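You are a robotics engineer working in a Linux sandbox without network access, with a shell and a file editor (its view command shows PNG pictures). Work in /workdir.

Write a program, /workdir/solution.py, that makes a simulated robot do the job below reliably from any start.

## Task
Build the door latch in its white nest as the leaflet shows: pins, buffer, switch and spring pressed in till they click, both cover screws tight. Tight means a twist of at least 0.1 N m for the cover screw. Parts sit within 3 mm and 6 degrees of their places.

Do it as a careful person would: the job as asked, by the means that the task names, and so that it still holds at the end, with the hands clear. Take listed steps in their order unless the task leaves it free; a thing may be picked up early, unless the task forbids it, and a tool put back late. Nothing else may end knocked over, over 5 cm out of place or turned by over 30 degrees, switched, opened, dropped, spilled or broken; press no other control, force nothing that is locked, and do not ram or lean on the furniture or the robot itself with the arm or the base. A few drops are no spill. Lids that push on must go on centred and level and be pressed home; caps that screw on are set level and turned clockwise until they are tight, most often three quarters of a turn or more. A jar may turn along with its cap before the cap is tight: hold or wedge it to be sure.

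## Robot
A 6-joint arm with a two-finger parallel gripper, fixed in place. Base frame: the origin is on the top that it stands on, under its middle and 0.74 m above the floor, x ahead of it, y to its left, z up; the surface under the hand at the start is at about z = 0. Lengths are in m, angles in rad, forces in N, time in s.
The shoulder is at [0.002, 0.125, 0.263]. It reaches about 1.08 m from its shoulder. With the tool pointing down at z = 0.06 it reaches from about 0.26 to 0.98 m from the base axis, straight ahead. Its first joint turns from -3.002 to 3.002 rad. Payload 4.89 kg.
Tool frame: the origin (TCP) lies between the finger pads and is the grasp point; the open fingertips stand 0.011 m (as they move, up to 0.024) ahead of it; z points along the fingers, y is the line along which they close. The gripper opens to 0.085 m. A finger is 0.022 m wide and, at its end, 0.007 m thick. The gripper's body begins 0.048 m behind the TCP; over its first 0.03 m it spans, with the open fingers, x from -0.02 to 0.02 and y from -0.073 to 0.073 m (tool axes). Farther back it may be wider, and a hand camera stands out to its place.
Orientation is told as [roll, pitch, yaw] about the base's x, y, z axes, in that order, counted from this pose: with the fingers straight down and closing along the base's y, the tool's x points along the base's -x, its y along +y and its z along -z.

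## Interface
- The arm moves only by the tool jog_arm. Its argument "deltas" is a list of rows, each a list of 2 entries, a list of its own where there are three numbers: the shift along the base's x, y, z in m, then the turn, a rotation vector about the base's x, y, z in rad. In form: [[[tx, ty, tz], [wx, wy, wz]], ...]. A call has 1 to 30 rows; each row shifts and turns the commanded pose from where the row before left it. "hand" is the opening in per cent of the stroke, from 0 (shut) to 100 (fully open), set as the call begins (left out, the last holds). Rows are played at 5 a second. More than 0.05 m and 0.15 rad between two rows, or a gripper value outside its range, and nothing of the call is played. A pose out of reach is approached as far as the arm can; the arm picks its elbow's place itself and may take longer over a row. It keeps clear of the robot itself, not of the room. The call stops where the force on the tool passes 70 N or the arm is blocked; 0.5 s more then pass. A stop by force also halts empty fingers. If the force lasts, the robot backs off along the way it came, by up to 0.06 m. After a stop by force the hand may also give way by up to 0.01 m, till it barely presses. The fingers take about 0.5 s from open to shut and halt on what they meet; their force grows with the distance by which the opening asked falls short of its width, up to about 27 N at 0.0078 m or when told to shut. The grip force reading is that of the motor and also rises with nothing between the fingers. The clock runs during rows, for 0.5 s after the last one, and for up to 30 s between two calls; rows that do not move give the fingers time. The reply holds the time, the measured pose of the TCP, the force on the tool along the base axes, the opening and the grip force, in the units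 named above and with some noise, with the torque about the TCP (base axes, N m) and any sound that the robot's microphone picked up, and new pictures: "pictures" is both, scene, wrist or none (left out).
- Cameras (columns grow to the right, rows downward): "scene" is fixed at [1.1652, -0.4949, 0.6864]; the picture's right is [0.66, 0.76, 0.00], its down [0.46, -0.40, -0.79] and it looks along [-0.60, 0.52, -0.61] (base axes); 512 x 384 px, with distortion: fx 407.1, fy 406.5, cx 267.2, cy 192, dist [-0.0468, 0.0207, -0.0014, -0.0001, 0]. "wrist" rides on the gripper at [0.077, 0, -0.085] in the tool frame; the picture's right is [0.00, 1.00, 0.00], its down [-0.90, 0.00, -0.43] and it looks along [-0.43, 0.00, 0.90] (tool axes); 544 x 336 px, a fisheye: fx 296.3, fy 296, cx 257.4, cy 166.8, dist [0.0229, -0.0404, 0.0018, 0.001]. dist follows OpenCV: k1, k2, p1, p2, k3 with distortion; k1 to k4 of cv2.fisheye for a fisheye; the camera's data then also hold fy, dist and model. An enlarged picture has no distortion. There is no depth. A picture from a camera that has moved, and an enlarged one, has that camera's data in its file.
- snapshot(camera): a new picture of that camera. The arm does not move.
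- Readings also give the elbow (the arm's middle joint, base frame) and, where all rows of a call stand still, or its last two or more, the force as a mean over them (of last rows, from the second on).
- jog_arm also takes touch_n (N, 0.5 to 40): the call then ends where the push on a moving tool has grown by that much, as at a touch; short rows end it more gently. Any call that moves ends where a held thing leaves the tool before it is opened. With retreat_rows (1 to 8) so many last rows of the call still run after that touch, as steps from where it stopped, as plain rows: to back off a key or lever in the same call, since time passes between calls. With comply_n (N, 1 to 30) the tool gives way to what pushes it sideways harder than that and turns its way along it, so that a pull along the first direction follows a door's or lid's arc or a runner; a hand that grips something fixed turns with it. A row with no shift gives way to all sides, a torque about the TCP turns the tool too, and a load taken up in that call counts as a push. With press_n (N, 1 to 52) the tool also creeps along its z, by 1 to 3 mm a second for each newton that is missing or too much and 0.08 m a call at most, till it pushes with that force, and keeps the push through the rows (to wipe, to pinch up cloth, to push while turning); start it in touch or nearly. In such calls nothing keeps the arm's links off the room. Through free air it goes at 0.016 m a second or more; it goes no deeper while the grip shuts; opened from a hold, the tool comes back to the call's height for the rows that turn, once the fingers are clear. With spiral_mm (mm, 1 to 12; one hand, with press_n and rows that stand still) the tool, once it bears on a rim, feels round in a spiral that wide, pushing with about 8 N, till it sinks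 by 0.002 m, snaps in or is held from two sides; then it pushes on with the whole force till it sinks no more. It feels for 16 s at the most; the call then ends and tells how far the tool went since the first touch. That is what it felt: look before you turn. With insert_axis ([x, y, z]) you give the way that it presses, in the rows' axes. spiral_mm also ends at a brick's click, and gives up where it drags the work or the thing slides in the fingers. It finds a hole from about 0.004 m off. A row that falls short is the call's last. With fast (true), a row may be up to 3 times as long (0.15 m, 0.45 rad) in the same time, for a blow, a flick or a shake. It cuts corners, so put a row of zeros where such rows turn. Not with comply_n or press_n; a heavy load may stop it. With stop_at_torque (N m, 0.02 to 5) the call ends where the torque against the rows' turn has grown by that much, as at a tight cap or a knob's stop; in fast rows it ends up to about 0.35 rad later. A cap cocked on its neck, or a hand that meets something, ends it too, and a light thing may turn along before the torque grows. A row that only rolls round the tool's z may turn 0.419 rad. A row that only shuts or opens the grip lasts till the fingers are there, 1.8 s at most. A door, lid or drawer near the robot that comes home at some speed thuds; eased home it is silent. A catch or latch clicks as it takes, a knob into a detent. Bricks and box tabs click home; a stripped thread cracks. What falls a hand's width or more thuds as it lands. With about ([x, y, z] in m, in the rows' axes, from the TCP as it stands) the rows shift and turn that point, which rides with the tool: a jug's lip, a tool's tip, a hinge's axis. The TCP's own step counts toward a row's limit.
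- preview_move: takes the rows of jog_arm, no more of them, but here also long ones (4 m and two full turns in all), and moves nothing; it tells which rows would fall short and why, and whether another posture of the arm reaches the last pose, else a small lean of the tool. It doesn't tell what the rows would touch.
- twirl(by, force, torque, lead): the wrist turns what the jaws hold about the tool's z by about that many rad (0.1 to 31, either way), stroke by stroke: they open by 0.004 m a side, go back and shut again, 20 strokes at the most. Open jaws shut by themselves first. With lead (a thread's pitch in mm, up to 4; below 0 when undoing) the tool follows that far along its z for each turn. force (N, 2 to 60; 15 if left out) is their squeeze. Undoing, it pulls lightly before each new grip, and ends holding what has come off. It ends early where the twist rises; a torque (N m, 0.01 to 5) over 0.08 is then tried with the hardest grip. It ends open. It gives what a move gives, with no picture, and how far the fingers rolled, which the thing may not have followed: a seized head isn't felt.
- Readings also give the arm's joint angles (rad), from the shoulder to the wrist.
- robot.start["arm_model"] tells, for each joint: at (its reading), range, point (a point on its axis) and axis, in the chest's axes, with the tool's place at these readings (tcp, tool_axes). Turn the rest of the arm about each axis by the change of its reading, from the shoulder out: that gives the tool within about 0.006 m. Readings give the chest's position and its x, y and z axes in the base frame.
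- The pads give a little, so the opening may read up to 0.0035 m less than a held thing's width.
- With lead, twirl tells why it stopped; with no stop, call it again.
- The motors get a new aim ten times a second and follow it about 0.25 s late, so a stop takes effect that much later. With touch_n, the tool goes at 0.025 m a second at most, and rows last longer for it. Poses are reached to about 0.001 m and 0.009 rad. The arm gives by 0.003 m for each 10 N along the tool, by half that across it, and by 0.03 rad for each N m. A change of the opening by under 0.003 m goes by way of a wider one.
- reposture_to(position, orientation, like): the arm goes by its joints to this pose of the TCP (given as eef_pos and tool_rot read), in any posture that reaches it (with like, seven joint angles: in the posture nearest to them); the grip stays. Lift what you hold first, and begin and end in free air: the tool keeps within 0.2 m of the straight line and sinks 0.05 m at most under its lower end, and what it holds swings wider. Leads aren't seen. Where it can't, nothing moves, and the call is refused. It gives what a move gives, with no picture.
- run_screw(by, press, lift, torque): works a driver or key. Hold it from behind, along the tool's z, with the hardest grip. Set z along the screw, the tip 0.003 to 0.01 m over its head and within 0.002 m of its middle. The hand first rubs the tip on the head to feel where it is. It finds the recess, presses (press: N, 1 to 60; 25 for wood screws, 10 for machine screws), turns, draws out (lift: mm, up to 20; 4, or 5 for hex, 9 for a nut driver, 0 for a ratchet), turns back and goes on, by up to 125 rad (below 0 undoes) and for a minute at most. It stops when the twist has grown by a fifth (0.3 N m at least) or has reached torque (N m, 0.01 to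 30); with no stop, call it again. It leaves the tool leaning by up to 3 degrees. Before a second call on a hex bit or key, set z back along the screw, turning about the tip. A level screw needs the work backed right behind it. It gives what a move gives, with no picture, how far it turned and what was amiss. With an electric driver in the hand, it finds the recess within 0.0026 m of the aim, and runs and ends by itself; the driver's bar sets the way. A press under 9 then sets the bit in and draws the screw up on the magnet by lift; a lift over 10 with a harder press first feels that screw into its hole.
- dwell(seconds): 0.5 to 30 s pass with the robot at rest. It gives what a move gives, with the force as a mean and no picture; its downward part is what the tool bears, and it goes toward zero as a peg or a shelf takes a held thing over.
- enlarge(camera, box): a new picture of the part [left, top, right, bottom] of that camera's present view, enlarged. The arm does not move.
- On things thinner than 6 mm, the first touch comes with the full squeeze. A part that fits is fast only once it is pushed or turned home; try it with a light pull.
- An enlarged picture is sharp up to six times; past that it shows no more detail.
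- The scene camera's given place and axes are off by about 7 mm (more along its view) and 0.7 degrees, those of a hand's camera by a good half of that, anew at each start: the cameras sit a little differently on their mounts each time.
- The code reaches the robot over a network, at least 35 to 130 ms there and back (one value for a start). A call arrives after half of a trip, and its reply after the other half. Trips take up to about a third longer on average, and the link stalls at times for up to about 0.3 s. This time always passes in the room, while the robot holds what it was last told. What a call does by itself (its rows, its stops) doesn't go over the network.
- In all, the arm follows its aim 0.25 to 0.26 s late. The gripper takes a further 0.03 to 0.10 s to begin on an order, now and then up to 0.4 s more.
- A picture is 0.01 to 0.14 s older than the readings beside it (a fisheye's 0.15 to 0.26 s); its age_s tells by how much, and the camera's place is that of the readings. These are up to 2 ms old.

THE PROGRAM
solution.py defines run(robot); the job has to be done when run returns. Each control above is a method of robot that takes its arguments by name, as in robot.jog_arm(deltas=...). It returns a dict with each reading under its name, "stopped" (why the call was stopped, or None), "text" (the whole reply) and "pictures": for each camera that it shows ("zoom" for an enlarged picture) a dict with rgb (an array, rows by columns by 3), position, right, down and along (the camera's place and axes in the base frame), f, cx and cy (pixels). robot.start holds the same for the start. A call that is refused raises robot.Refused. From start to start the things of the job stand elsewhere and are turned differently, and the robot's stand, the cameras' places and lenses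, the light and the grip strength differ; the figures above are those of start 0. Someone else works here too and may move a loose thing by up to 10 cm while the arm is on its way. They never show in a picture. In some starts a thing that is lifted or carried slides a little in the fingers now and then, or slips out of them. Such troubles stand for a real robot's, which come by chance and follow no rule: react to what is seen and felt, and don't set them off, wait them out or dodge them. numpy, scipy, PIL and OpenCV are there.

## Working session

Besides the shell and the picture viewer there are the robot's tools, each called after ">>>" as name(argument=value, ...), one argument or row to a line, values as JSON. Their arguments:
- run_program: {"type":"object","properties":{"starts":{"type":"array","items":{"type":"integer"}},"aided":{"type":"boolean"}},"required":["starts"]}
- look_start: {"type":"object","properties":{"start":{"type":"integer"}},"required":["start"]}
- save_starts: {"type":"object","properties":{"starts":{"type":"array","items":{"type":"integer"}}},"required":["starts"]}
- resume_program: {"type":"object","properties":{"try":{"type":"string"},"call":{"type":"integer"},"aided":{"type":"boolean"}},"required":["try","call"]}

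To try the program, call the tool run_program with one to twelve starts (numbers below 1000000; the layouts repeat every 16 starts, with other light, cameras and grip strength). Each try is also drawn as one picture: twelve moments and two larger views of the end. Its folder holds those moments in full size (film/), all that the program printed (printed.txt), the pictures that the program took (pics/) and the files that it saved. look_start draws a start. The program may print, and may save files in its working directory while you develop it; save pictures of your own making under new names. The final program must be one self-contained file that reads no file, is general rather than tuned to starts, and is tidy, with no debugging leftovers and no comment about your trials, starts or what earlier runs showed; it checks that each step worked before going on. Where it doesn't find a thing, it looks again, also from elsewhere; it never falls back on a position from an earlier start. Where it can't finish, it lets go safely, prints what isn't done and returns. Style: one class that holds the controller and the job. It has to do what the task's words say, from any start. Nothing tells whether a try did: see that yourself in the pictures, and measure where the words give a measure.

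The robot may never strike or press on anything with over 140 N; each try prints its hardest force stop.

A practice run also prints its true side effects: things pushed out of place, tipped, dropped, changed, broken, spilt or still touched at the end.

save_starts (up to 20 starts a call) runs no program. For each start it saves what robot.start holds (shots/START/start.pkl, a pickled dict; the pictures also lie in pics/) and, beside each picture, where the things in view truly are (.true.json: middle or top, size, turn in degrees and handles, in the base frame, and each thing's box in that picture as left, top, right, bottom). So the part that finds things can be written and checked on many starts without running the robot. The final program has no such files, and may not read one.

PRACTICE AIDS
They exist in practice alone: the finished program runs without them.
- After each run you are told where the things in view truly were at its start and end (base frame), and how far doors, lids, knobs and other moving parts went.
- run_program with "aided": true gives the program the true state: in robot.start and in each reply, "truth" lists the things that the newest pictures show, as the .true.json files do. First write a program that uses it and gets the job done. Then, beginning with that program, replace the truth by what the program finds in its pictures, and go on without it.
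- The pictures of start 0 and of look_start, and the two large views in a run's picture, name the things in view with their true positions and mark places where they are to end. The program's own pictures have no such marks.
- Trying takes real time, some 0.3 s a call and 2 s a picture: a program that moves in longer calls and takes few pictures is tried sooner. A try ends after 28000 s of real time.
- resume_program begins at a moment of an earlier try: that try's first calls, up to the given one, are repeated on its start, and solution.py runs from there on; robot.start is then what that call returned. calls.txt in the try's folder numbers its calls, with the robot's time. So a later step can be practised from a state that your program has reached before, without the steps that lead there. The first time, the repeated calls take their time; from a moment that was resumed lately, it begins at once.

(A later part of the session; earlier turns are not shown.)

```bash
cd /workdir; cat src/ctrl.py | sed -n 1,560p
```

```text
from parts import *

STILL, DOWN = [[0, 0, 0], [0, 0, 0]], [0, 0, -1]
ON_TABLE, LEANING = (3, 3, 0.05, 1e-4, 1e-4, 0.1), (4, 4, 4, 0.25, 0.25, 0.15)
WHOLE_TABLE = [(x * side, 125 * side - 15) for side in (1, -1) for x in (-330, -110, 110, 330)]
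TIGHT = 0.22
LOW_THINGS = 58
MARGINS = {"leaflet": 9, "tool": 6, "stand": 5, "tray": 1.5, "nest": 0.8}


class Unfinished(Exception):
    """A step that could not be done."""


class Slipped(Exception):
    """The fingers have lost what they held, above the place given."""


class LatchBuilder:
    """Drives the arm and builds the latch."""

    def __init__(self, robot):
        self.robot = robot
        self.shapes = kit_shapes()
        self.rests = {kind: resting_poses(self.shapes[kind]) for kind in GRIPS}
        self.clicked, self.lost, self.failures = False, None, []
        self.note(robot.start)
        self.measure_arm(robot.start)
        self.hand_picture = make_view(robot.start["pictures"]["wrist"])
        self.given_mount = inv(self.tool) @ self.hand_picture.cam
        self.mount = self.given_mount.copy()
        self.opening = STROKE
        self.grey = None
        self.fixed = {"stand": self.thing("stand", np.eye(4))}
        self.loose, self.built, self.held = [], [], None

    def thing(self, kind, where, agreement=1.0):
        return Bag(kind=kind, shape=self.shapes[kind], where=where, agreement=agreement, sure=False)

    def known(self):
        return [*self.fixed.values(), *self.built, *self.loose]

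    # ----- readings and kinematics -----

    def note(self, reply):
        """Takes the readings of a reply over."""
        self.reply = reply
        self.tool = pose(np.array(reply["eef_pos"]) * 1000)
        self.tool[:3, :3] = Rotation.from_euler("xyz", reply["tool_rot"]).as_matrix() @ FINGERS_DOWN[:3, :3]
        self.force = np.array(reply["ft_force"], float)
        self.width = reply["width"] * 1000
        self.clicked |= any(sound in reply.get("heard", "") for sound in ("snap", "click"))
        return reply

    def measure_arm(self, start):
        """The lengths of the arm's links, from its model."""
        model = start["arm_model"]
        points = np.array(model["point"]) * 1000 + np.array(start["chest position"]) * 1000
        tcp = (np.array(model["tcp"]) + start["chest position"]) * 1000
        side, out, down = np.array(model["axis"][1]), -np.array(model["axis"][5]), np.array(model["axis"][6])

        def across(v):
            return np.linalg.norm(v - (v @ side) * side)

        self.arm = Bag(foot=points[0], offset=(points[6] - points[0]) @ side, upper=across(points[3] - points[1]),
                       fore=across(points[4] - points[3]), wrist=(points[6] - points[4]) @ out,
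                       hand=(tcp - points[4]) @ down)

    def posture(self, tool):
        """The arm, elbow up, with its tool at this pose; None where it does not reach.

        `reach` and `play` tell in mm how far the arm's stretch and its other joints are from their limits;
        `links` are the arm's pieces as (end, end, radius)."""
        arm = self.arm
        wrist = tool[:3, 3] - arm.hand * tool[:3, 2]
        radius = np.linalg.norm((wrist - arm.foot)[:2])
        if radius < arm.offset + 20:
            return None
        swing = heading(wrist - arm.foot) - np.arcsin(arm.offset / radius)
        out, side = np.array([np.cos(swing), np.sin(swing), 0]), np.array([-np.sin(swing), np.cos(swing), 0])
        link = unit(np.cross(tool[:3, 2], side))
        knuckle = wrist - arm.wrist * link
        r, h = (knuckle - arm.foot) @ out, knuckle[2] - arm.foot[2]
        span = np.hypot(r, h)
        if not (r > 0 and 100 < span < arm.upper + arm.fore):
            return None
        rise = np.arctan2(h, r) + np.arccos((arm.upper ** 2 + span ** 2 - arm.fore ** 2) / (2 * arm.upper * span))
        upper, shift = arm.upper * (np.cos(rise) * out + np.sin(rise) * UP), arm.offset * side
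        roll = np.arctan2(np.cross(-link, tool[:3, 0]) @ tool[:3, 2], -link @ tool[:3, 0])
        links = ((wrist, knuckle, 58), (knuckle, knuckle - shift, 58), (knuckle - shift, arm.foot + upper, 72),
                 (arm.foot + shift + upper, arm.foot + shift + 0.4 * upper, 72))
        to_pole = min(line_gap(POLE, a * (1, 1, 0), b * (1, 1, 0)) - thickness for a, b, thickness in links[1:3])
        reach = min(span - 160, arm.upper + arm.fore - 3 - span, upper @ out + 260, to_pole)
        play = 60 * min(3.03 - abs(roll), 0.98 - abs(tool[:3, 2] @ side), swing + 2.1)
        return Bag(roll=roll, span=span, links=links, reach=reach, play=play, to_pole=to_pole)

    # ----- keeping clear -----

    def obstacles(self, without=None, near=None):
        """Points (x, y, z, margin) on all known things: many of them near a place, and fewer all over."""
        clouds = []
        for thing in self.known():
            if thing is not without:
                cloud = apply(thing.where, thing.shape.cloud)
                clouds.append(np.column_stack([cloud, np.full(len(cloud), MARGINS.get(thing.kind, 0.0))]))
        points = np.vstack(clouds)
        rough = points[(points[:, 2] > LOW_THINGS) | (np.arange(len(points)) % 7 == 0)]
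        fine = rough if near is None else points[np.linalg.norm(points[:, :2] - near[:2], axis=1) < 60]
        return Bag(fine=fine, rough=rough[rough[:, 2] > 8], tall=rough[rough[:, 2] > LOW_THINGS][::3])

    def clearance(self, tool, boxes, obstacles, least=-99.0, reserve=5.0):
        """How far the hand and arm stay from the table and the obstacles; it stops looking below `least`."""
        arm = self.posture(tool)
        if arm is None or min(arm.reach, arm.play) < reserve:
            return -99.0
        up = tool[2, :3]
        gap = min(tool[2, 3] + np.minimum(up * low, up * high)[[0, 2]].sum() - abs(up[1]) * high[1] - 1.5 * margin
                  for low, high, margin in boxes)
        for points, group in ((obstacles.fine, boxes[:2]), (obstacles.rough, boxes[2:])):
            if gap < least:
                return gap
            local = points.copy()
            local[:, :3] = (points[:, :3] - tool[:3, 3]) @ tool[:3, :3]
            local[:, 1] = np.abs(local[:, 1])
            local = local[(local[:, 1] < 100) & (np.abs(local[:, 0]) < 130)]
            gap = min([gap] + [box_gap(local, low, high) - margin for low, high, margin in group])
        if gap < least:
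            return gap
        return min([gap] + [min(line_gap(obstacles.tall, a, b), min(a[2], b[2]) - LOW_THINGS) - radius
                            for a, b, radius in arm.links])

    def hazard(self, tool, boxes, obstacles):
        """What speaks against a pose of the tool; infinite where it is out of reach or touches something."""
        gap = self.clearance(tool, boxes, obstacles, 0.4)
        if gap < 0.4:
            return np.inf
        arm = self.posture(tool)
        return (4 * np.exp(-gap / 1.2) + 3 * angle_between(tool[:3, 2], -UP) + 0.1 * abs(arm.roll)
                + 2 * max(abs(arm.roll) - 2.5, 0) + max(arm.span - 785, 185 - arm.span, 0) / 20)

    # ----- moving -----

    def jog(self, goals, settle=0, **options):
        """Plays a list of tool poses, each within one row's limits of the one before; False if it was stopped."""
        rows, last = [], self.tool
        for goal in goals:
            rows.append([((goal[:3, 3] - last[:3, 3]) / 1000).tolist(), rotvec(goal @ inv(last)).tolist()])
            last = goal
        rows += [STILL] * settle
        for first in range(0, len(rows), 30):
            self.note(self.robot.jog_arm(deltas=rows[first:first + 30], hand=self.opening / STROKE * 100, **options))
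            if self.held and self.width < 1.5:
                under, self.held = (self.tool @ self.held.where)[:3, 3] * (1, 1, 0), None
                raise Slipped(under)
            if self.reply["stopped"] or "out of reach" in self.reply["text"]:
                return False
        return True

    @staticmethod
    def line(start, goal, step=48.0):
        """Poses along the straight way from start to goal."""
        shift, turn = goal[:3, 3] - start[:3, 3], rotvec(goal @ inv(start))
        count = int(np.ceil(max(np.linalg.norm(shift) / step, np.linalg.norm(turn) / 0.145, 1)))
        return [shifted(turned(start, turn * k / count, start[:3, 3]), shift * k / count) for k in range(1, count + 1)]

    def arc(self, start, goal):
        """Poses from start to goal that swing round the robot's foot and keep the wrist within its range."""
        foot = self.arm.foot * (1, 1, 0)
        ends = []
        for tool in (start, goal):
            state = self.posture(tool)
            roll = state.roll if state else self.reply["joint angles"][-1]
            azimuth = heading(tool[:3, 3] - foot)
            local = flat(0, 0, 0, -azimuth) @ shifted(tool, -foot) @ flat(0, 0, 0, -roll)
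            ends.append((azimuth, roll, local))
        (a0, r0, l0), (a1, r1, l1) = ends
        shift, turn = l1[:3, 3] - l0[:3, 3], rotvec(l1 @ inv(l0))
        for count in itertools.count(max(1, int(abs(r1 - r0 - a1 + a0) / 0.2))):
            goals = [shifted(flat(0, 0, 0, a0 + (a1 - a0) * s) @ shifted(turned(l0, turn * s, l0[:3, 3]), shift * s)
                             @ flat(0, 0, 0, r0 + (r1 - r0) * s), foot) for s in np.linspace(0, 1, count + 1)]
            if all(len(self.line(a, b)) == 1 for a, b in zip(goals, goals[1:])):
                return goals[1:]

    def raised(self, tool, height):
        """The pose lifted to at least this height, and drawn into the arm's reach."""
        tool = shifted(tool, (0, 0, max(height - tool[2, 3], 0)))
        outward = (tool[:3, 3] - self.arm.foot) * (1, 1, 0)
        step = unit(outward) * (10 if np.linalg.norm(outward) < 450 else -10)
        for _ in range(25):
            arm = self.posture(tool)
            if arm and arm.reach > 4:
                break
            tool = shifted(tool, np.cross(UP, 5 * unit(outward)) if arm and arm.to_pole <= 4 else step)
        return tool

    def room(self, tool, obstacles, least=-99.0, reserve=0.0):
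        """The clearance of the hand as it is now, and of what it holds."""
        openings = sorted((self.width, self.width if self.held else self.opening))
        gap = self.clearance(tool, hand_boxes(*openings), obstacles, least, reserve)
        if self.held and gap >= least:
            where, hull = tool @ self.held.where, self.held.shape.hull
            local = np.column_stack([apply(inv(where), obstacles.rough[:, :3]), obstacles.rough[:, 3]])
            gap = min(gap, lowest(self.held.shape, where), box_gap(local, hull.min(0), hull.max(0)))
        return gap

    def route(self, goal):
        """The lowest way to a pose that keeps clear of everything, the more so away from its ends; None if none does."""
        obstacles = self.obstacles()
        ends = [(end, self.room(end, obstacles) - 1) for end in (self.tool, goal)]

        def clear(tool, slope):
            wanted = np.clip(min(gap + slope * remoteness(tool, end) for end, gap in ends), 0.3, 14)
            return remoteness(tool, self.tool) < 12 or self.room(tool, obstacles, wanted) >= wanted

        for slope, height in itertools.product((0.08, 0), (0, 80, 100, 150, 220, 290, 360)):
            first, last = self.raised(self.tool, height), self.raised(goal, height)
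            corners = [self.tool, first, first, *(self.raised(tool, 0) for tool in self.arc(first, last)), last, goal]
            path = [tool for a, b in zip(corners, corners[1:]) for tool in self.line(a, b)]
            if all(clear(between, slope) for a, b in zip([self.tool] + path, path) for between in self.line(a, b, 20)):
                return path
        return None

    def travel(self, goal):
        """Goes to a pose through free air; False if there is no way, or if it was stopped and has gone back."""
        start, path = self.tool, self.route(goal)
        if path and not self.jog(path, settle=2):
            path = [start] + path
            last = int(np.argmin([remoteness(self.tool, passed) for passed in path]))
            back = path[:max(last, 1)][::-1]
            self.jog(self.line(self.tool, back[0]) + back[1:], settle=2)
            return False
        return bool(path)

    def move(self, goal, tolerance=0.7):
        """Goes straight to a pose till the fingertips, or what they hold, are within the tolerance on each axis."""
        point = self.held.where[:3, 3] if self.held else (0, 0, tip_reach(self.opening))
        for _ in range(14):
            error = np.abs(apply(goal, point) - apply(self.tool, point))
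            if np.all(error < tolerance) and np.linalg.norm(rotvec(goal @ inv(self.tool))) < 0.02:
                break
            if not self.jog(self.line(self.tool, goal, 5), 2, touch_n=6):
                return False
        return True

    def feel(self, goal, force, step=2.5):
        """Goes gently towards a pose till it meets a force; True if it met none."""
        return self.jog(self.line(self.tool, goal, step), 2, touch_n=force)

    def press(self, force, rows=5, **options):
        self.jog([], rows, press_n=force, insert_axis=DOWN, **options)

    def rise(self, height=40):
        self.jog(self.line(self.tool, self.raised(shifted(self.tool, height * UP), 0), 12), settle=2)

    def set_opening(self, opening):
        self.opening = float(np.clip(opening, 0, STROKE))
        self.jog([], settle=3)

    # ----- looking -----

    def look(self, points, margin=8.0):
        """An enlarged picture of the hand camera that holds these points."""
        self.hand_picture.cam = self.tool @ self.mount
        uv = project(self.hand_picture, np.array(points))
        pad = margin * pixels_per_mm(self.hand_picture, np.mean(points, 0))
        h, w = self.hand_picture.rgb.shape[:2]
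        half = np.clip(np.ptp(uv, axis=0).max() / 2 + pad, 40, h / 2 - 1)
        centre = np.clip((uv.min(0) + uv.max(0)) / 2, half, (w - 1 - half, h - 1 - half))
        box = np.round(np.r_[centre - half, centre + half]).astype(int).tolist()
        view = make_view(self.robot.enlarge(camera="wrist", box=box)["pictures"]["zoom"])
        view.tool = view.cam @ inv(self.given_mount)
        view.tool[:3, 3] = self.tool[:3, 3]
        view.cam = view.tool @ self.mount
        view.tone = None if self.grey is None else tones(view, self.grey)
        opening = self.held.width if self.held else self.width
        view.screens = [(self.shapes["finger"], view.tool @ flat(0, 0, 0, side) @ flat(0, opening / 2, tip_reach(opening))
                         @ LEAFLET_UP) for side in (0, np.pi)]
        return view

    def aim(self, target, distance, azimuth, tilt, rise=0.1, aside=0.0):
        """The tool's pose from which the camera sees a point `tilt` off the vertical, `rise` above its middle."""
        along = self.mount[:3, 2]
        squint = np.arctan2(-along[0], along[2]) - rise
        tool = flat(0, 0, 0, azimuth) @ pose(turn=(0, squint - tilt, 0)) @ FINGERS_DOWN
        ray = np.array([np.cos(azimuth) * np.sin(tilt), np.sin(azimuth) * np.sin(tilt), -np.cos(tilt)])
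< truncated lines 286-318 >
            self.jog(self.line(self.tool, self.raised(self.tool, 340)))
            if self.go_to_see(rough, 440, (0.05, 0.25, 0.45), rise=0.2):
                view = self.look([rough], 130)
                found = [fit(self.shapes["nest"], where, [view], (3, 3, 8, 1e-4, 1e-4, 0.1), (4, 3, 2, 1.5, 1))
                         for _, where in match(self.shapes["nest"], spun(np.eye(4), 120), [view], rough, 70, 1.5)[:6]]
                best = max(found, key=lambda item: item.agreement)
                if best.agreement > 0.5:
                    self.fixed["nest"] = self.thing("nest", shifted(best.where, (0, 0, -best.where[2, 3])))
                    return scene, view
            scene = make_view(self.robot.snapshot(camera="scene")["pictures"]["scene"])
        raise Unfinished("the nest was not found")

    def overview(self, spots):
        """Pictures from high above of these places in the nest's frame."""
        views = []
        for spot in spots:
            centre = apply(self.fixed["nest"].where, (*spot, 0))
            if np.linalg.norm((centre - self.arm.foot)[:2]) > 110 and self.go_to_see(
                    centre, 450, (0.05, 0.2, 0.35, 0.5, 0.65), rise=0.2):
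                views.append(self.look([centre], 160))
        return views

    def find_furniture(self, views):
        """Finds the leaflet, the tray and the screwdriver in its block, all of which the arm must spare."""
        nest, close = self.fixed["nest"].where, [view for view in views if view.tool is not None]

        def sheet(half, foot):
            return np.array([(x, z * 135 / 265 - 96.5, z) for z in range(40, 250, 40) for x in (-half, half)]
                            + [(x, foot * 135 / 265 - 96.5, max(foot, 0)) for x in np.linspace(-half, half, 14)])

        found = {}
        paper = [(view, cv2.morphologyEx(white, cv2.MORPH_CLOSE, np.ones((int(view.f[0] / 15),) * 2, np.uint8)))
                 for view, white in self.maps(views, None)]
        score, where = locate(paper, sheet(203, 8), sheet(222, -24), nest[:3, 3], 600, 5, np.radians(np.arange(0, 360, 2)))
        found["leaflet"] = score, [where @ LEAFLET_UP]
        score, where = locate(self.maps(close, HUES["tray"]), patch(78, 38, TRAY_TOP), rim(92, 52, TRAY_TOP),
                              nest[:3, 3], 500, 4, np.radians(np.arange(0, 180, 5)))
        found["tray"] = score, [where, where @ flat(0, 0, 0, np.pi)]
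        score, where = locate(self.maps(views, HUES["tool"]), np.vstack([patch(15, 15, z) for z in (130, 170, 210)]),
                              rim(34, 34, 170), nest[:3, 3], 600, 5, [0])
        where = locate(self.maps(close, HUES["block"]), rim(46, 29, 69), rim(62, 44, 70), where[:3, 3], 25, 2.5,
                       np.radians(np.arange(0, 180, 4)))[1]
        found["tool"] = score, [where]
        for kind, (score, poses) in found.items():
            if score > 0.2:
                fits = [fit(self.shapes[kind], where, close, (9, 9, 1e-3, 1e-5, 1e-5, 0.06), (12, 8, 6, 4, 3, 2, 1.5))
                        for where in poses]
                self.fixed[kind] = self.thing(kind, max(fits, key=lambda item: item.agreement).where)

    def calibrate(self, views):
        """Looks at the nest from several sides and works out its pose and how the camera really sits."""
        nest = self.fixed["nest"]
        centre = apply(nest.where, (0, 0, NEST_TOP))
        outward, close = heading(centre - self.arm.foot), []
        for azimuth, aside, tilt in ((-1.5, 0, 0.35), (0, 95, 0.3), (0, -95, 0.3), (1.5, 0, 0.55)):
            if self.go_to_see(centre, 230, (tilt, 0.15), outward + azimuth, aside=aside):
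                close.append(self.look(apply(nest.where, rim(78, 55, NEST_TOP)), 6))
        best, dice = None, np.random.default_rng(0)
        for attempt in range(24):
            guess = self.given_mount @ pose(dice.normal(0, 5, 3) * (attempt > 1))
            found = fit_with_camera(nest.shape, nest.where @ flat(0, 0, 0, np.pi * attempt), views + close, guess,
                                    self.given_mount, (30, 30, 0.2, 1e-5, 1e-5, 0.3))
            best = max(best or found, found, key=lambda item: item.agreement)
            if attempt > 2 and attempt % 2 and best.agreement > 0.8:
                break
        if len(close) < 3 or best.agreement < 0.6:
            raise Unfinished("the nest was not seen well enough")
        nest.where, self.mount = best.where, best.mount
        for view in views + close:
            self.remount(view)

    def remount(self, view):
        view.cam = view.tool @ self.mount

    # ----- finding the parts -----

    def mask(self, views, things):
        """Takes the pixels of these things, and of the fingers, out of the pictures' free parts."""
        for view in views:
            taken = [silhouette(view, shape, where, 3) for shape, where in view.screens]
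            for thing in things:
                if thing.kind in ("nest", "tray") or thing.kind == "frame" and any(thing is t for t in self.built):
                    taken.append(drawn_edges(view, thing.shape, thing.where, 3.5))
                else:
                    taken.append(silhouette(view, thing.shape, thing.where, 3 + MARGINS.get(thing.kind, 0)))
            view.free = 1 - np.any(taken, 0).astype(np.float32)

    def floors(self, centre, reach=5):
        """The heights of the surfaces that a thing near this point may lie on."""
        points = plan_grid(pose(centre), reach, reach, reach / 2).reshape(-1, 3)
        levels = np.zeros(len(points))
        for thing in [*self.fixed.values(), *self.built]:
            if thing.kind not in ("leaflet", "stand"):
                levels = np.maximum(levels, thing.where[2, 3] + top_of(thing.shape, apply(inv(thing.where), points)))
        heights, counts = np.unique(levels.round(1), return_counts=True)
        return heights[counts > 2] if counts.max() > 2 else heights[:1]

    def shown_at(self, view, pixel):
        """About where a small thing at this pixel is."""
        return on_plane(view, pixel, 10 + self.floors(on_plane(view, pixel, 25))[0])

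    def colour_share(self, kind, views, where):
        """How well the colour at a pose suits a kind of part."""
        shares = []
        for view in views:
            tone = view.tone[silhouette(view, self.shapes[kind], where, 0)][None]
            if tone.size:
                if kind in HUES:
                    shares.append(min(3 * likeness(tone, HUES[kind]).mean(), 1))
                else:
                    grey = np.interp(np.linalg.norm(tone[..., 1:], axis=2), (0.12, 0.22), (1, 0))
                    shade = {"buffer": (1, 0), "claw": (1, 0.7), "pin": (0.6, 1), "screw": (0.6, 1)}.get(kind, (1, 1))
                    shares.append((grey * np.interp(tone[..., 0], (-0.7, -0.4), shade)).mean())
        return np.mean(shares) if shares else 0.0

    def best_fit(self, kind, poses, views, slack=ON_TABLE):
        """The best of the fits that begin at these poses, as a thing."""
        near = [thing for thing in self.fixed.values() if thing.kind in ("nest", "tray")] + self.built
        shape, others = self.shapes[kind], [(thing.shape, thing.where) for thing in near]
        reaches = (3, 2.5) * (slack == LEANING) + (2, 1.5, 1, 0.7, 0.5)
        fits = [fit(shape, where, views, slack, reaches, others=others) for where in poses]
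        for item in fits:
            buried = lowest(shape, item.where) < -2 or any(overlap(shape, item.where, *other) > 0.2 for other in others)
            item.agreement *= not buried
            item.evidence += 5 * (item.where[2, 2] > 0.95) - 200 * buried
        best = max(fits, key=lambda item: item.evidence)
        thing = self.thing(kind, best.where, best.agreement * min(1, 0.4 + self.colour_share(kind, views, best.where)))
        thing.evidence = best.evidence
        thing.sure = thing.agreement > 0.52 and any(np.linalg.norm((view.cam - best.where)[:3, 3]) < 300 for view in views)
        return thing

    def at_all_heights(self, kind, where, view):
        """The poses that look like this one from a camera, from the table up to the top of what is near."""
        shape = self.shapes[kind]
        middle = apply(where, shape.middle)
        top, ray = self.floors(middle, shape.radius + 5)[-1], view.cam[:3, 3] - middle
        return [shifted(where, (height - lowest(shape, where)) * ray / ray[2]) for height in np.arange(0, 1.3 * top + 1, 5)]

    def likeliest(self, kind, poses, views):
        """The best fit of a part that lies level; near other things, where that fits badly, of one that leans."""
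        thing = self.best_fit(kind, poses, views)
        raised = self.at_all_heights(kind, thing.where, views[0])
        if thing.agreement < 0.7 and len(raised) > 1 and len(views) > 1:
            leaning = self.best_fit(kind, raised + poses, views, LEANING)
            thing = leaning if leaning.agreement > thing.agreement + 0.1 else thing
        return thing

    def matches(self, kind, rests, views, centre):
        """Poses near a point in which a part that lies in one of these ways suits the pictures, the best first."""
        shape, poses = self.shapes[kind], []
        step = max(float(np.clip(1.6 / pixels_per_mm(views[0], centre), 0.4, 0.8)), shape.radius / 28)
        for rest in rests:
            count = 1 if shape.round and abs(rest[2, 2]) > 0.99 else max(24, int(shape.radius))
            found = match(shape, spun(rest, count), views, centre, shape.radius * 0.8, step)
            poses += [(score * (1.2 if rest[2, 2] > 0.97 else 1), where) for score, where in found[:2]]
        return [where for _, where in sorted(poses, key=lambda item: -item[0])]

    def recognise(self, kind, views, centre):
        """The likeliest pose of a part near a point."""
        rests = [shifted(rest, floor * UP) for floor in self.floors(centre) for rest in self.rests[kind]]
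        sockets = [where for where in self.sockets(kind) if np.linalg.norm(where[:2, 3] - centre[:2]) < 10]
        return self.likeliest(kind, self.matches(kind, rests, views, centre)[:6] + sockets, views)

    def reconsider(self, thing, views):
        """A part that fits badly, or its better fit in some other way in which it may have come to lean."""
        kind, shape, centre = thing.kind, thing.shape, apply(thing.where, thing.shape.middle)
        rests = [shifted(rest, self.floors(centre)[0] * UP) for rest in tumbled_poses(shape)]
        self.mask(views, [other for other in self.known() if other is not thing])
        poses = []
        for view in views:
            rough = [fit(shape, where, [view], LEANING, (3, 2, 1.5, 1))
                     for where in self.matches(kind, rests, [view], centre)[:40]]
            for item in sorted(rough, key=lambda item: -item.evidence)[:6]:
                poses += self.at_all_heights(kind, item.where, view)
        best = self.best_fit(kind, poses, views, LEANING)
        turns = [(roll, 0, 0) for roll in np.radians(range(0, 360, 30))] + [(0, np.pi, 0), (0, 0, np.pi)]
        for _ in range(2):
            best = self.best_fit(kind, [best.where @ turned(np.eye(4), turn, shape.centre) for turn in turns], views, LEANING)
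        return best if best.agreement > thing.agreement + (0.04 if remoteness(best.where, thing.where) > 25 else 0.1) else thing

    def sockets(self, kind):
        """The poses in which a round part can stand in a hole of the tray."""
        if "tray" not in self.fixed or kind not in SHANKS:
            return []
        radius, length = SHANKS[kind]
        holes = [(x, y, TRAY_TOP) for x, y, bore in TRAY_HOLES if bore > radius]
        holes += [(*p, BUSH_TOP) for p in BUSHES if kind == "screw"]
        return [self.fixed["tray"].where @ flat(x, y, top - length) for x, y, top in holes]

    def covering(self, views, point, margin):
        """The views that show a point, and all within `margin` mm of it."""
        return [view for view in views
                if in_picture(view, project(view, point), margin * pixels_per_mm(view, point))
                and sample(view.open, project(view, point)[None, None])[0, 0] > 0.5]

    def update(self, views, wanted):
        """Brings the list of loose parts up to date with these pictures; the wanted kinds are sought all over them."""
        self.mask(views, [thing for thing in self.fixed.values() if thing.kind not in ("nest", "tray")])
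        for view in views:
            view.tone, view.open = tones(view, self.grey), view.free
        spots, kept = [], []
        for thing in self.loose:
            middle = apply(thing.where, thing.shape.middle)
            seeing = self.covering(views, middle, 0.6 * thing.shape.radius)
            if not seeing:
                kept.append(thing)
            elif thing.kind in SHANKS:
                spots.append((0.059, middle))
            elif thing.kind in FACES:
                kept += [t for t in [self.likeliest(thing.kind, [thing.where], seeing)] if t.agreement > 0.5]
        self.loose = kept
        missing = [step.kind for step in STEPS[len(self.built):]]
        for kind in missing:
            for spot, kinds in ((self.spot_large, FACES), (self.spot_coloured, (*HUES, "claw"))):
                if kind in kinds and (kind in wanted or kind in SMALL) and all(thing.kind != kind for thing in self.loose):
                    self.mask(views, self.known())
                    spot(kind, views)
        self.mask(views, self.known())
        spots += [(strength, self.shown_at(view, pixel)) for view in views for strength, pixel in busy_spots(view)]
        spots += [(0.05, where[:3, 3]) for where in self.sockets("screw")]
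        thorough = any(kind in wanted for kind in SHANKS)
        self.spot_grey([spot for spot in spots if thorough or spot[0] > 0.055], [k for k in SHANKS if k in missing], views)

    def spot_coloured(self, kind, views):
        """Looks for a part where the pictures have most of its colour, which for the claw is black."""
        spots, radius = [], self.shapes[kind].radius
        for view in views:
            scale = pixels_per_mm(view, on_plane(view, np.array(view.rgb.shape[1::-1]) / 2, 0))
            colour = (likeness(view.tone, HUES[kind]) * view.open if kind in HUES
                      else np.interp(view.tone[..., 0], (-0.8, -0.3), (1, 0)) * view.free)
            fine, coarse = (cv2.GaussianBlur(colour.astype(np.float32), (0, 0), share * radius * scale) for share in (0.2, 0.8))
            _, peak, _, pixel = cv2.minMaxLoc(fine - coarse)
            if peak > 0.16:
                spots.append((peak, self.shown_at(view, pixel)))
        for _, centre in sorted(spots, key=lambda spot: -spot[0])[:3]:
            seeing = self.covering(views, centre, 5)
            thing = seeing and self.recognise(kind, seeing, centre)
            if thing and thing.agreement > 0.3:
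                self.loose.append(thing)
                return

    def spot_large(self, kind, views):
```

```bash
cd /workdir; sed -n 286,319p src/ctrl.py; echo ......; sed -n 560,830p src/ctrl.py
```

```text
        return shifted(tool, np.asarray(target) - distance * ray - apply(tool, self.mount[:3, 3]) + aside * tool[:3, 1])

    def go_to_see(self, target, distance, tilts=(0.35, 0.1, 0.6, 0.85), azimuth=None, avoid=(), **aiming):
        """Brings the camera to where it has a free view of a point, from another side than the views to avoid."""
        obstacles = self.obstacles()
        outward = heading(target - self.arm.foot)
        options = []
        for rank, tilt in enumerate(tilts):
            for side in outward + np.radians(np.arange(-180, 180, 20)):
                tool = self.aim(target, distance, side, tilt, **aiming)
                eye = apply(tool, self.mount[:3, 3])
                if self.room(tool, obstacles, 15, 5) < 15:
                    continue
                arm = self.posture(tool)
                cost = rank + max(arm.span - 770, 260 - arm.span, 0) / 30 + 0.3 * abs(arm.roll)
                cost += 0 if azimuth is None else 2 * abs(wrap(side - azimuth))
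                cost += 5 * sum(max(0.55 - angle_between(eye - target, view.cam[:3, 3] - target), 0) * 4 for view in avoid)
                cost += 10 * (line_gap(obstacles.rough, eye, target + 45 * unit(eye - target)) < 10)
                options.append((cost, tool))
        return any(self.travel(tool) for _, tool in sorted(options, key=lambda option: option[0])[:6])

    # ----- finding the fixed things -----

    def maps(self, views, hue):
        return [(view, likeness(tones(view, table_colour([view]) if view.tool is None else self.grey), hue))
                for view in views]

    def find_nest(self):
        """Finds the nest in the scene camera's picture, and then from above."""
        scene = make_view(self.robot.start["pictures"]["scene"])
        for _ in range(3):
            rough = locate(self.maps([scene], None), patch(70, 47, NEST_TOP), rim(98, 75, NEST_TOP), self.arm.foot,
                           1100, 8, np.radians(np.arange(0, 180, 7.5)))[1][:3, 3]
            self.jog(self.line(self.tool, self.raised(self.tool, 340)))
......
    def spot_large(self, kind, views):
        """Looks for a large part, right side up, all over the pictures: on the table and at the height of the frame."""
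        shape, found = self.shapes[kind], []
        for view, floor in itertools.product(views, (0, NEST_TOP + PLATE) if self.built else (0,)):
            centre = on_plane(view, np.array(view.rgb.shape[1::-1]) / 2, floor)
            span = 0.6 * len(view.rgb) / pixels_per_mm(view, centre)
            poses = spun(flat(0, 0, floor), int(shape.radius * 1.4))
            score, where = match(shape, poses, [view], centre, span, 1.8, floor + FACES[kind])[0]
            if floor < self.floors(apply(where, shape.middle), shape.radius)[-1] + 12:
                found.append((score, where))
        fits = [self.likeliest(kind, [where], seeing) for _, where in sorted(found, key=lambda item: -item[0])[:4]
                for seeing in [self.covering(views, apply(where, shape.middle), 0)] if seeing]
        self.loose += sorted((thing for thing in fits if thing.agreement > 0.45), key=lambda thing: -thing.agreement)[:1]

    def spot_grey(self, spots, kinds, views):
        """Tries these kinds of part at each (strength, place); a strong spot is kept even if they fit it badly."""
        tried = []
        for strength, centre in sorted(spots, key=lambda spot: -spot[0]):
            seeing = self.covering(views, centre, 5)
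            if not seeing or len(tried) > 30 or any(np.linalg.norm((centre - other)[:2]) < 5 for other in tried):
                continue
            if any(np.linalg.norm((apply(thing.where, thing.shape.cloud) - centre)[:, :2], axis=1).min() < 4
                   for thing in self.loose):
                continue
            tried.append(centre)
            found = [self.recognise(kind, seeing, centre) for kind in kinds
                     if self.colour_share(kind, seeing, flat(*centre[:2])) > 0.3]
            found = [thing for thing in found if thing.sure or thing.agreement > (0.3 if strength > 0.06 else 0.6)]
            if found:
                thing = max(found, key=lambda item: item.evidence)
                if all(overlap(thing.shape, thing.where, other.shape, other.where) < 0.1 for other in self.loose):
                    self.loose.append(thing)

    def survey(self):
        """Finds the nest, the furniture and the parts."""
        scene, top = self.find_nest()
        views = [top] + self.overview(WHOLE_TABLE)
        self.grey = table_colour(views)
        self.find_furniture(views + [scene])
        self.calibrate([top])
        for view in views:
            self.remount(view)
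        self.find_furniture(views + [scene])
        self.find_block()
        self.update(views, GRIPS)

    def search(self, kind, near, effort):
        """Looks for a part that has gone: round the place where it was, on the nest, then ever farther over the table."""
        views = []
        if effort < 2:
            centre = apply(self.fixed["nest"].where, (0, 0, NEST_TOP)) if effort else near
            for distance, margin in ((260, 100), (260, 100)) if effort else ((440, 160), (290, 115)):
                if self.go_to_see(centre, distance, (0.2, 0.05, 0.4, 0.65), avoid=views, rise=0.15):
                    views.append(self.look([centre], margin))
        else:
            xs, ys = ((-330, -110, 110, 330), (110, -140)) if effort < 4 else ((-440, -220, 0, 220, 440), (190, -30, -250))
            views = self.overview([(x * (-1) ** row, y) for row, y in enumerate(ys) for x in xs])
        self.update(views, [kind])

    def find(self, kind, doubt):
        """A loose part of this kind, seen from close by; a fit that agrees less than `doubt` is thought over."""
        effort, near, earlier = 0, None, []
        if self.lost is not None:
            self.loose.append(self.thing(kind, self.lost, 3))
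            self.lost = None
        for _ in range(16):
            options = [thing for thing in self.loose if thing.kind == kind
                       or {kind, thing.kind} == {"pin", "screw"} and not thing.sure]
            if not options:
                effort = max(effort, near is None)
                if effort == 5:
                    break
                self.search(kind, near, effort)
                effort += 1
                continue
            guess = max(options, key=lambda thing: thing.agreement + thing.sure + 0.3 * (thing.kind == kind))
            centre, radius, views = apply(guess.where, guess.shape.middle), guess.shape.radius, []
            plain = kind in FACES and 0.65 < guess.agreement <= 1 and self.floors(centre, radius)[-1] == 0
            for _ in range(1 if plain else 2):
                if self.go_to_see(centre, 175 + radius, avoid=views + earlier):
                    views.append(self.look([centre], radius + (20 if guess.agreement < 3 else 35)))
            self.loose = [thing for thing in self.loose if views or thing is not guess]
            self.update(views, [kind])
            earlier = views
            here = [thing for thing in self.loose
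                    if np.linalg.norm((apply(thing.where, thing.shape.middle) - centre)[:2]) < 15]
            for thing in here:
                if thing.kind == kind and thing.agreement < doubt and not thing.shape.round:
                    vars(thing).update(vars(self.reconsider(thing, views)))
                if thing.kind == kind and thing.sure:
                    return thing
            self.loose = [thing for thing in self.loose if thing.sure or not any(thing is other for other in here)]
            near = centre if guess.kind == kind and (near is None or guess.agreement > 0.55) else near
        raise Unfinished(f"no {kind} was found")

    # ----- taking and carrying -----

    def plan(self, part, targets, options, short=0.0):
        """The best of these holds with which the part can be picked up and brought to one of the target poses.

        Where the fingers have no room there, they may stop `short` above it."""
        spins = spun(np.eye(4), 24 if part.shape.round else 1)
        own = np.column_stack([part.shape.cloud, np.zeros(len(part.shape.cloud))])
        best = Bag(cost=np.inf)
        rooms = {}

        def hazard(tool, boxes):
            key = tuple((apply(tool, (0, 0, 15))[:2] / 25).round())
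            if key not in rooms:
                rooms[key] = self.obstacles(part, np.array(key) * 25)
            return self.hazard(tool, boxes, rooms[key]) + 3 * sum(remoteness(tool, bad) < 30 for bad in self.failures)

        for hold in options:
            if hold.cost > best.cost - 1:
                break
            tools = [tool for tool in (part.where @ spin @ hold.tool for spin in spins)
                     if tool[2, 2] < -0.3 and abs(tool[2, 1]) < 0.4]
            if not tools:
                continue
            local = np.column_stack([apply(inv(hold.tool), own[:, :3]), own[:, 3]])
            local[:, 1] = np.abs(local[:, 1])
            if any(box_gap(local, low, high + 0.6 * UP) < 0.6 for low, high, _ in hand_boxes(hold.width + 2, hold.width + 6)):
                continue
            cost, spare, pick = min(((hazard(tool, hand_boxes(hold.width, hold.width + spare)) + (spare < 9) * 0.6, spare, tool)
                                     for tool in tools for spare in (9, 5)), key=lambda item: item[0])
            if hold.cost + cost < best.cost:
                boxes = hand_boxes(hold.width, hold.width + hold.spare)
                more, target = min(((hazard(shifted(target, height * UP) @ hold.tool, boxes) + 1.5 * (height > 0), target)
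                                    for target in targets for height in {0, short}), key=lambda item: item[0])
                if hold.cost + cost + more < best.cost:
                    best = Bag(cost=hold.cost + cost + more, hold=hold, pick=pick, opening=hold.width + spare, target=target)
        return best if best.cost < np.inf else None

    def pick(self, part, plan):
        """Takes a last look at the part, grips it and lifts it; True if it is in the hand."""
        self.opening = plan.opening
        self.failures.append(plan.pick)
        if not self.travel(self.raised(shifted(plan.pick, 42 * UP), 0)):
            return False
        seen = self.best_fit(part.kind, [part.where], [self.look(apply(part.where, part.shape.hull))], (1, 1, *ON_TABLE[2:]))
        if seen.agreement < 0.45:
            return False
        grasp = seen.where @ inv(part.where) @ plan.pick
        if part.shape.round and abs(part.where[2, 2]) > 0.99:
            grasp = shifted(plan.pick, (seen.where - part.where)[:3, 3])
        if not (self.move(shifted(grasp, 28 * UP), 2) and self.close_on(part.kind, grasp, plan.hold)):
            self.rise()
            return False
        self.failures.pop()
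        self.loose = [thing for thing in self.loose if thing is not part]
        self.rise(36)
        return True

    def close_on(self, kind, grasp, hold):
        """Lowers the open fingers round a thing and shuts them; True if they hold something of the right width."""
        opening = self.opening
        if not (self.feel(grasp, 4, 5) and self.move(grasp, (0.6, 0.6, 0.45))):
            if (self.tool - grasp)[2, 3] > 1.3:
                return False
            self.jog([shifted(self.tool, 1.5 * UP)], settle=2)
        if hold.width > 5:
            self.set_opening(hold.width - 1.5)
        self.set_opening(0)
        if self.width < 2 or abs(self.width - hold.width) > hold.slack:
            self.set_opening(opening)
            return False
        miss = (inv(self.tool) @ grasp)[:3, 3] * (1, 0, 1)
        self.held = Bag(kind=kind, shape=self.shapes[kind], where=shifted(inv(hold.tool), miss), width=hold.width,
                        spare=hold.spare, origin=grasp @ inv(hold.tool), meant=inv(hold.tool))
        return True

    def look_at_hold(self, gauged=False):
        """Finds how the thing sits in the fingers, in which it may have slid or swung."""
        held = self.held
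        view = self.look(apply(self.tool @ held.where, held.shape.points), 10)
        fits = []
        pads = (0, 0, tip_reach(held.width) - 5)
        tilts = np.arange(-2, 3) * min(0.14, 5 / held.shape.radius)
        for tilt, slide in [(0, 0), *itertools.product(tilts, (0,) if gauged else (-3, 0, 2, 4, 6, 9))]:
            guess = shifted(turned(held.where, (0, tilt, 0), pads), slide * -self.tool[2, :3])
            fits.append(fit(held.shape, view.tool @ guess, [view], (1, 0.3, 0.15 if gauged or not fits else 1, 0.015, 0.04, 0.015),
                            (1.5, 1, 0.7, 0.5, 0.5), view.tool))
        found = max(fits, key=lambda item: item.agreement + 0.1 * (item is fits[0]))
        if found.agreement > 0.4:
            held.where = inv(view.tool) @ found.where
        return found.agreement

    def carrying(self, target, height):
        """The tool's pose that holds the thing this high over its target."""
        return shifted(target, height * UP) @ inv(self.held.where)

    def height_over(self, target):
        return (self.tool @ self.held.where)[2, 3] - target[2, 3]

    def release(self):
        """Lets go and draws the hand up."""
        opening, self.lost, self.held = self.width + self.held.spare, self.tool @ self.held.where, None
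        self.set_opening(opening)
        self.rise()

    def set_down(self, targets):
        """Sets the held part down at the handiest of these poses on the table, or else on whatever is under it."""
        obstacles, boxes = self.obstacles(), hand_boxes(self.width, self.width + self.held.spare)
        for target in sorted(targets, key=lambda where: self.hazard(self.carrying(where, 2), boxes, obstacles))[:3]:
            if self.travel(self.carrying(target, 20)):
                break
        self.feel(shifted(self.tool, -(lowest(self.held.shape, self.tool @ self.held.where) + 6) * UP), 3)
        self.release()

    def free_spot(self, part=None):
        """A place on the table in easy reach, with room all round, and beyond it for a leaning hand."""
        spots = plan_grid(self.fixed["nest"].where @ flat(0, -30), 270, 180, 30).reshape(-1, 3)
        taken = self.obstacles(part)
        room = cKDTree(taken.fine[:, :2]).query(spots[:, :2])[0]
        beyond = cKDTree(taken.tall[:, :2]).query((spots + 200 * unit(spots))[:, :2])[0]
        return spots[np.argmax(np.minimum(room, 110) + np.minimum(beyond, 170) - np.abs(np.linalg.norm(spots, axis=1) - 480) / 6)]

    def laid_out(self, shape, attitude, spot):
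        """Poses in which a shape, turned like this, touches the table at a spot; if it lies, its foot is to the robot."""
        poses = [shifted(where, (*(spot - apply(where, shape.middle))[:2], -lowest(shape, where)))
                 for where in spun(attitude, 12)]
        return [where for where in poses if abs(where[2, 2]) > 0.9 or abs(wrap(heading(where[:3, 2]) - heading(spot))) < 0.6]

    def put_aside(self):
        """Sets the held part down in the open, as it lay before."""
        self.rise()
        self.set_down(self.laid_out(self.held.shape, self.held.origin, self.free_spot()))

    def restage(self, part):
        """Moves a part that cannot go to its place as it lies into the open, and sets it as upright as can be."""
        spot, shape = self.free_spot(part), part.shape
        least = part.where[2, 2] + (0.1 if np.linalg.norm(apply(part.where, shape.middle) - spot) < 50 else -0.3)
        ways = [(rest, holds(part.kind)) for rest in self.rests[part.kind][shape.round:]
                if rest[2, 2] > least and not 0.35 < rest[2, 2] < 0.95]
        if part.kind in FACES and part.where[2, 2] < -0.7:
            axes = [part.where[:3, :3] @ (np.cos(angle), np.sin(angle), 0) * (1, 1, 0)
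                    for grip in GRIPS[part.kind] if grip.foot for angle in grip.angles]
            ways = [(pose(turn=angle * unit(axis)) @ part.where, holds(part.kind)) for angle in (2, 1.8) for axis in axes] + ways
        if least > part.where[2, 2]:
            axis = unit(np.cross(part.where[:3, 2] + 0.01 * part.where[:3, 1], UP))
            ways += [(pose(turn=angle * axis) @ part.where, rough_holds(part)) for angle in (1.5, 1.1)]
        for attitude, options in ways + [(part.where, rough_holds(part))]:
            targets = [where @ spin for where in self.laid_out(shape, attitude, spot)
                       for spin in spun(np.eye(4), 4 if shape.round else 1)]
            plan = self.plan(part, targets, options)
            if plan:
                if self.pick(part, plan):
                    self.set_down([plan.target])
                return
        raise Unfinished(f"the {part.kind} cannot be gripped where it lies")

    # ----- building -----

    def lower(self, step, target):
        """Carries the held part over its place and presses it down gently; True if its guide has taken it."""
        for _ in range(3):
            if not self.travel(self.carrying(target, step.entry + 14)):
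                return False
            self.look_at_hold()
            if abs(self.width - self.held.width) > 2.5 or angle_between((self.tool @ self.held.where)[:3, 2], UP) > 0.25:
                return False
            tolerance = 0.4 if step.kind in SMALL else 0.9
            if self.move(self.carrying(target, step.entry + 2.5), (tolerance, tolerance, 1.2)):
                self.press(step.push, 3 + int(step.entry / 3))
                if not self.clicked and self.height_over(target) > step.taken:
                    self.press(7, 3, spiral_mm=2.5)
                if self.clicked or self.height_over(target) < step.taken:
                    return True
            self.rise(step.entry + 14 - self.height_over(target))
        return False
```

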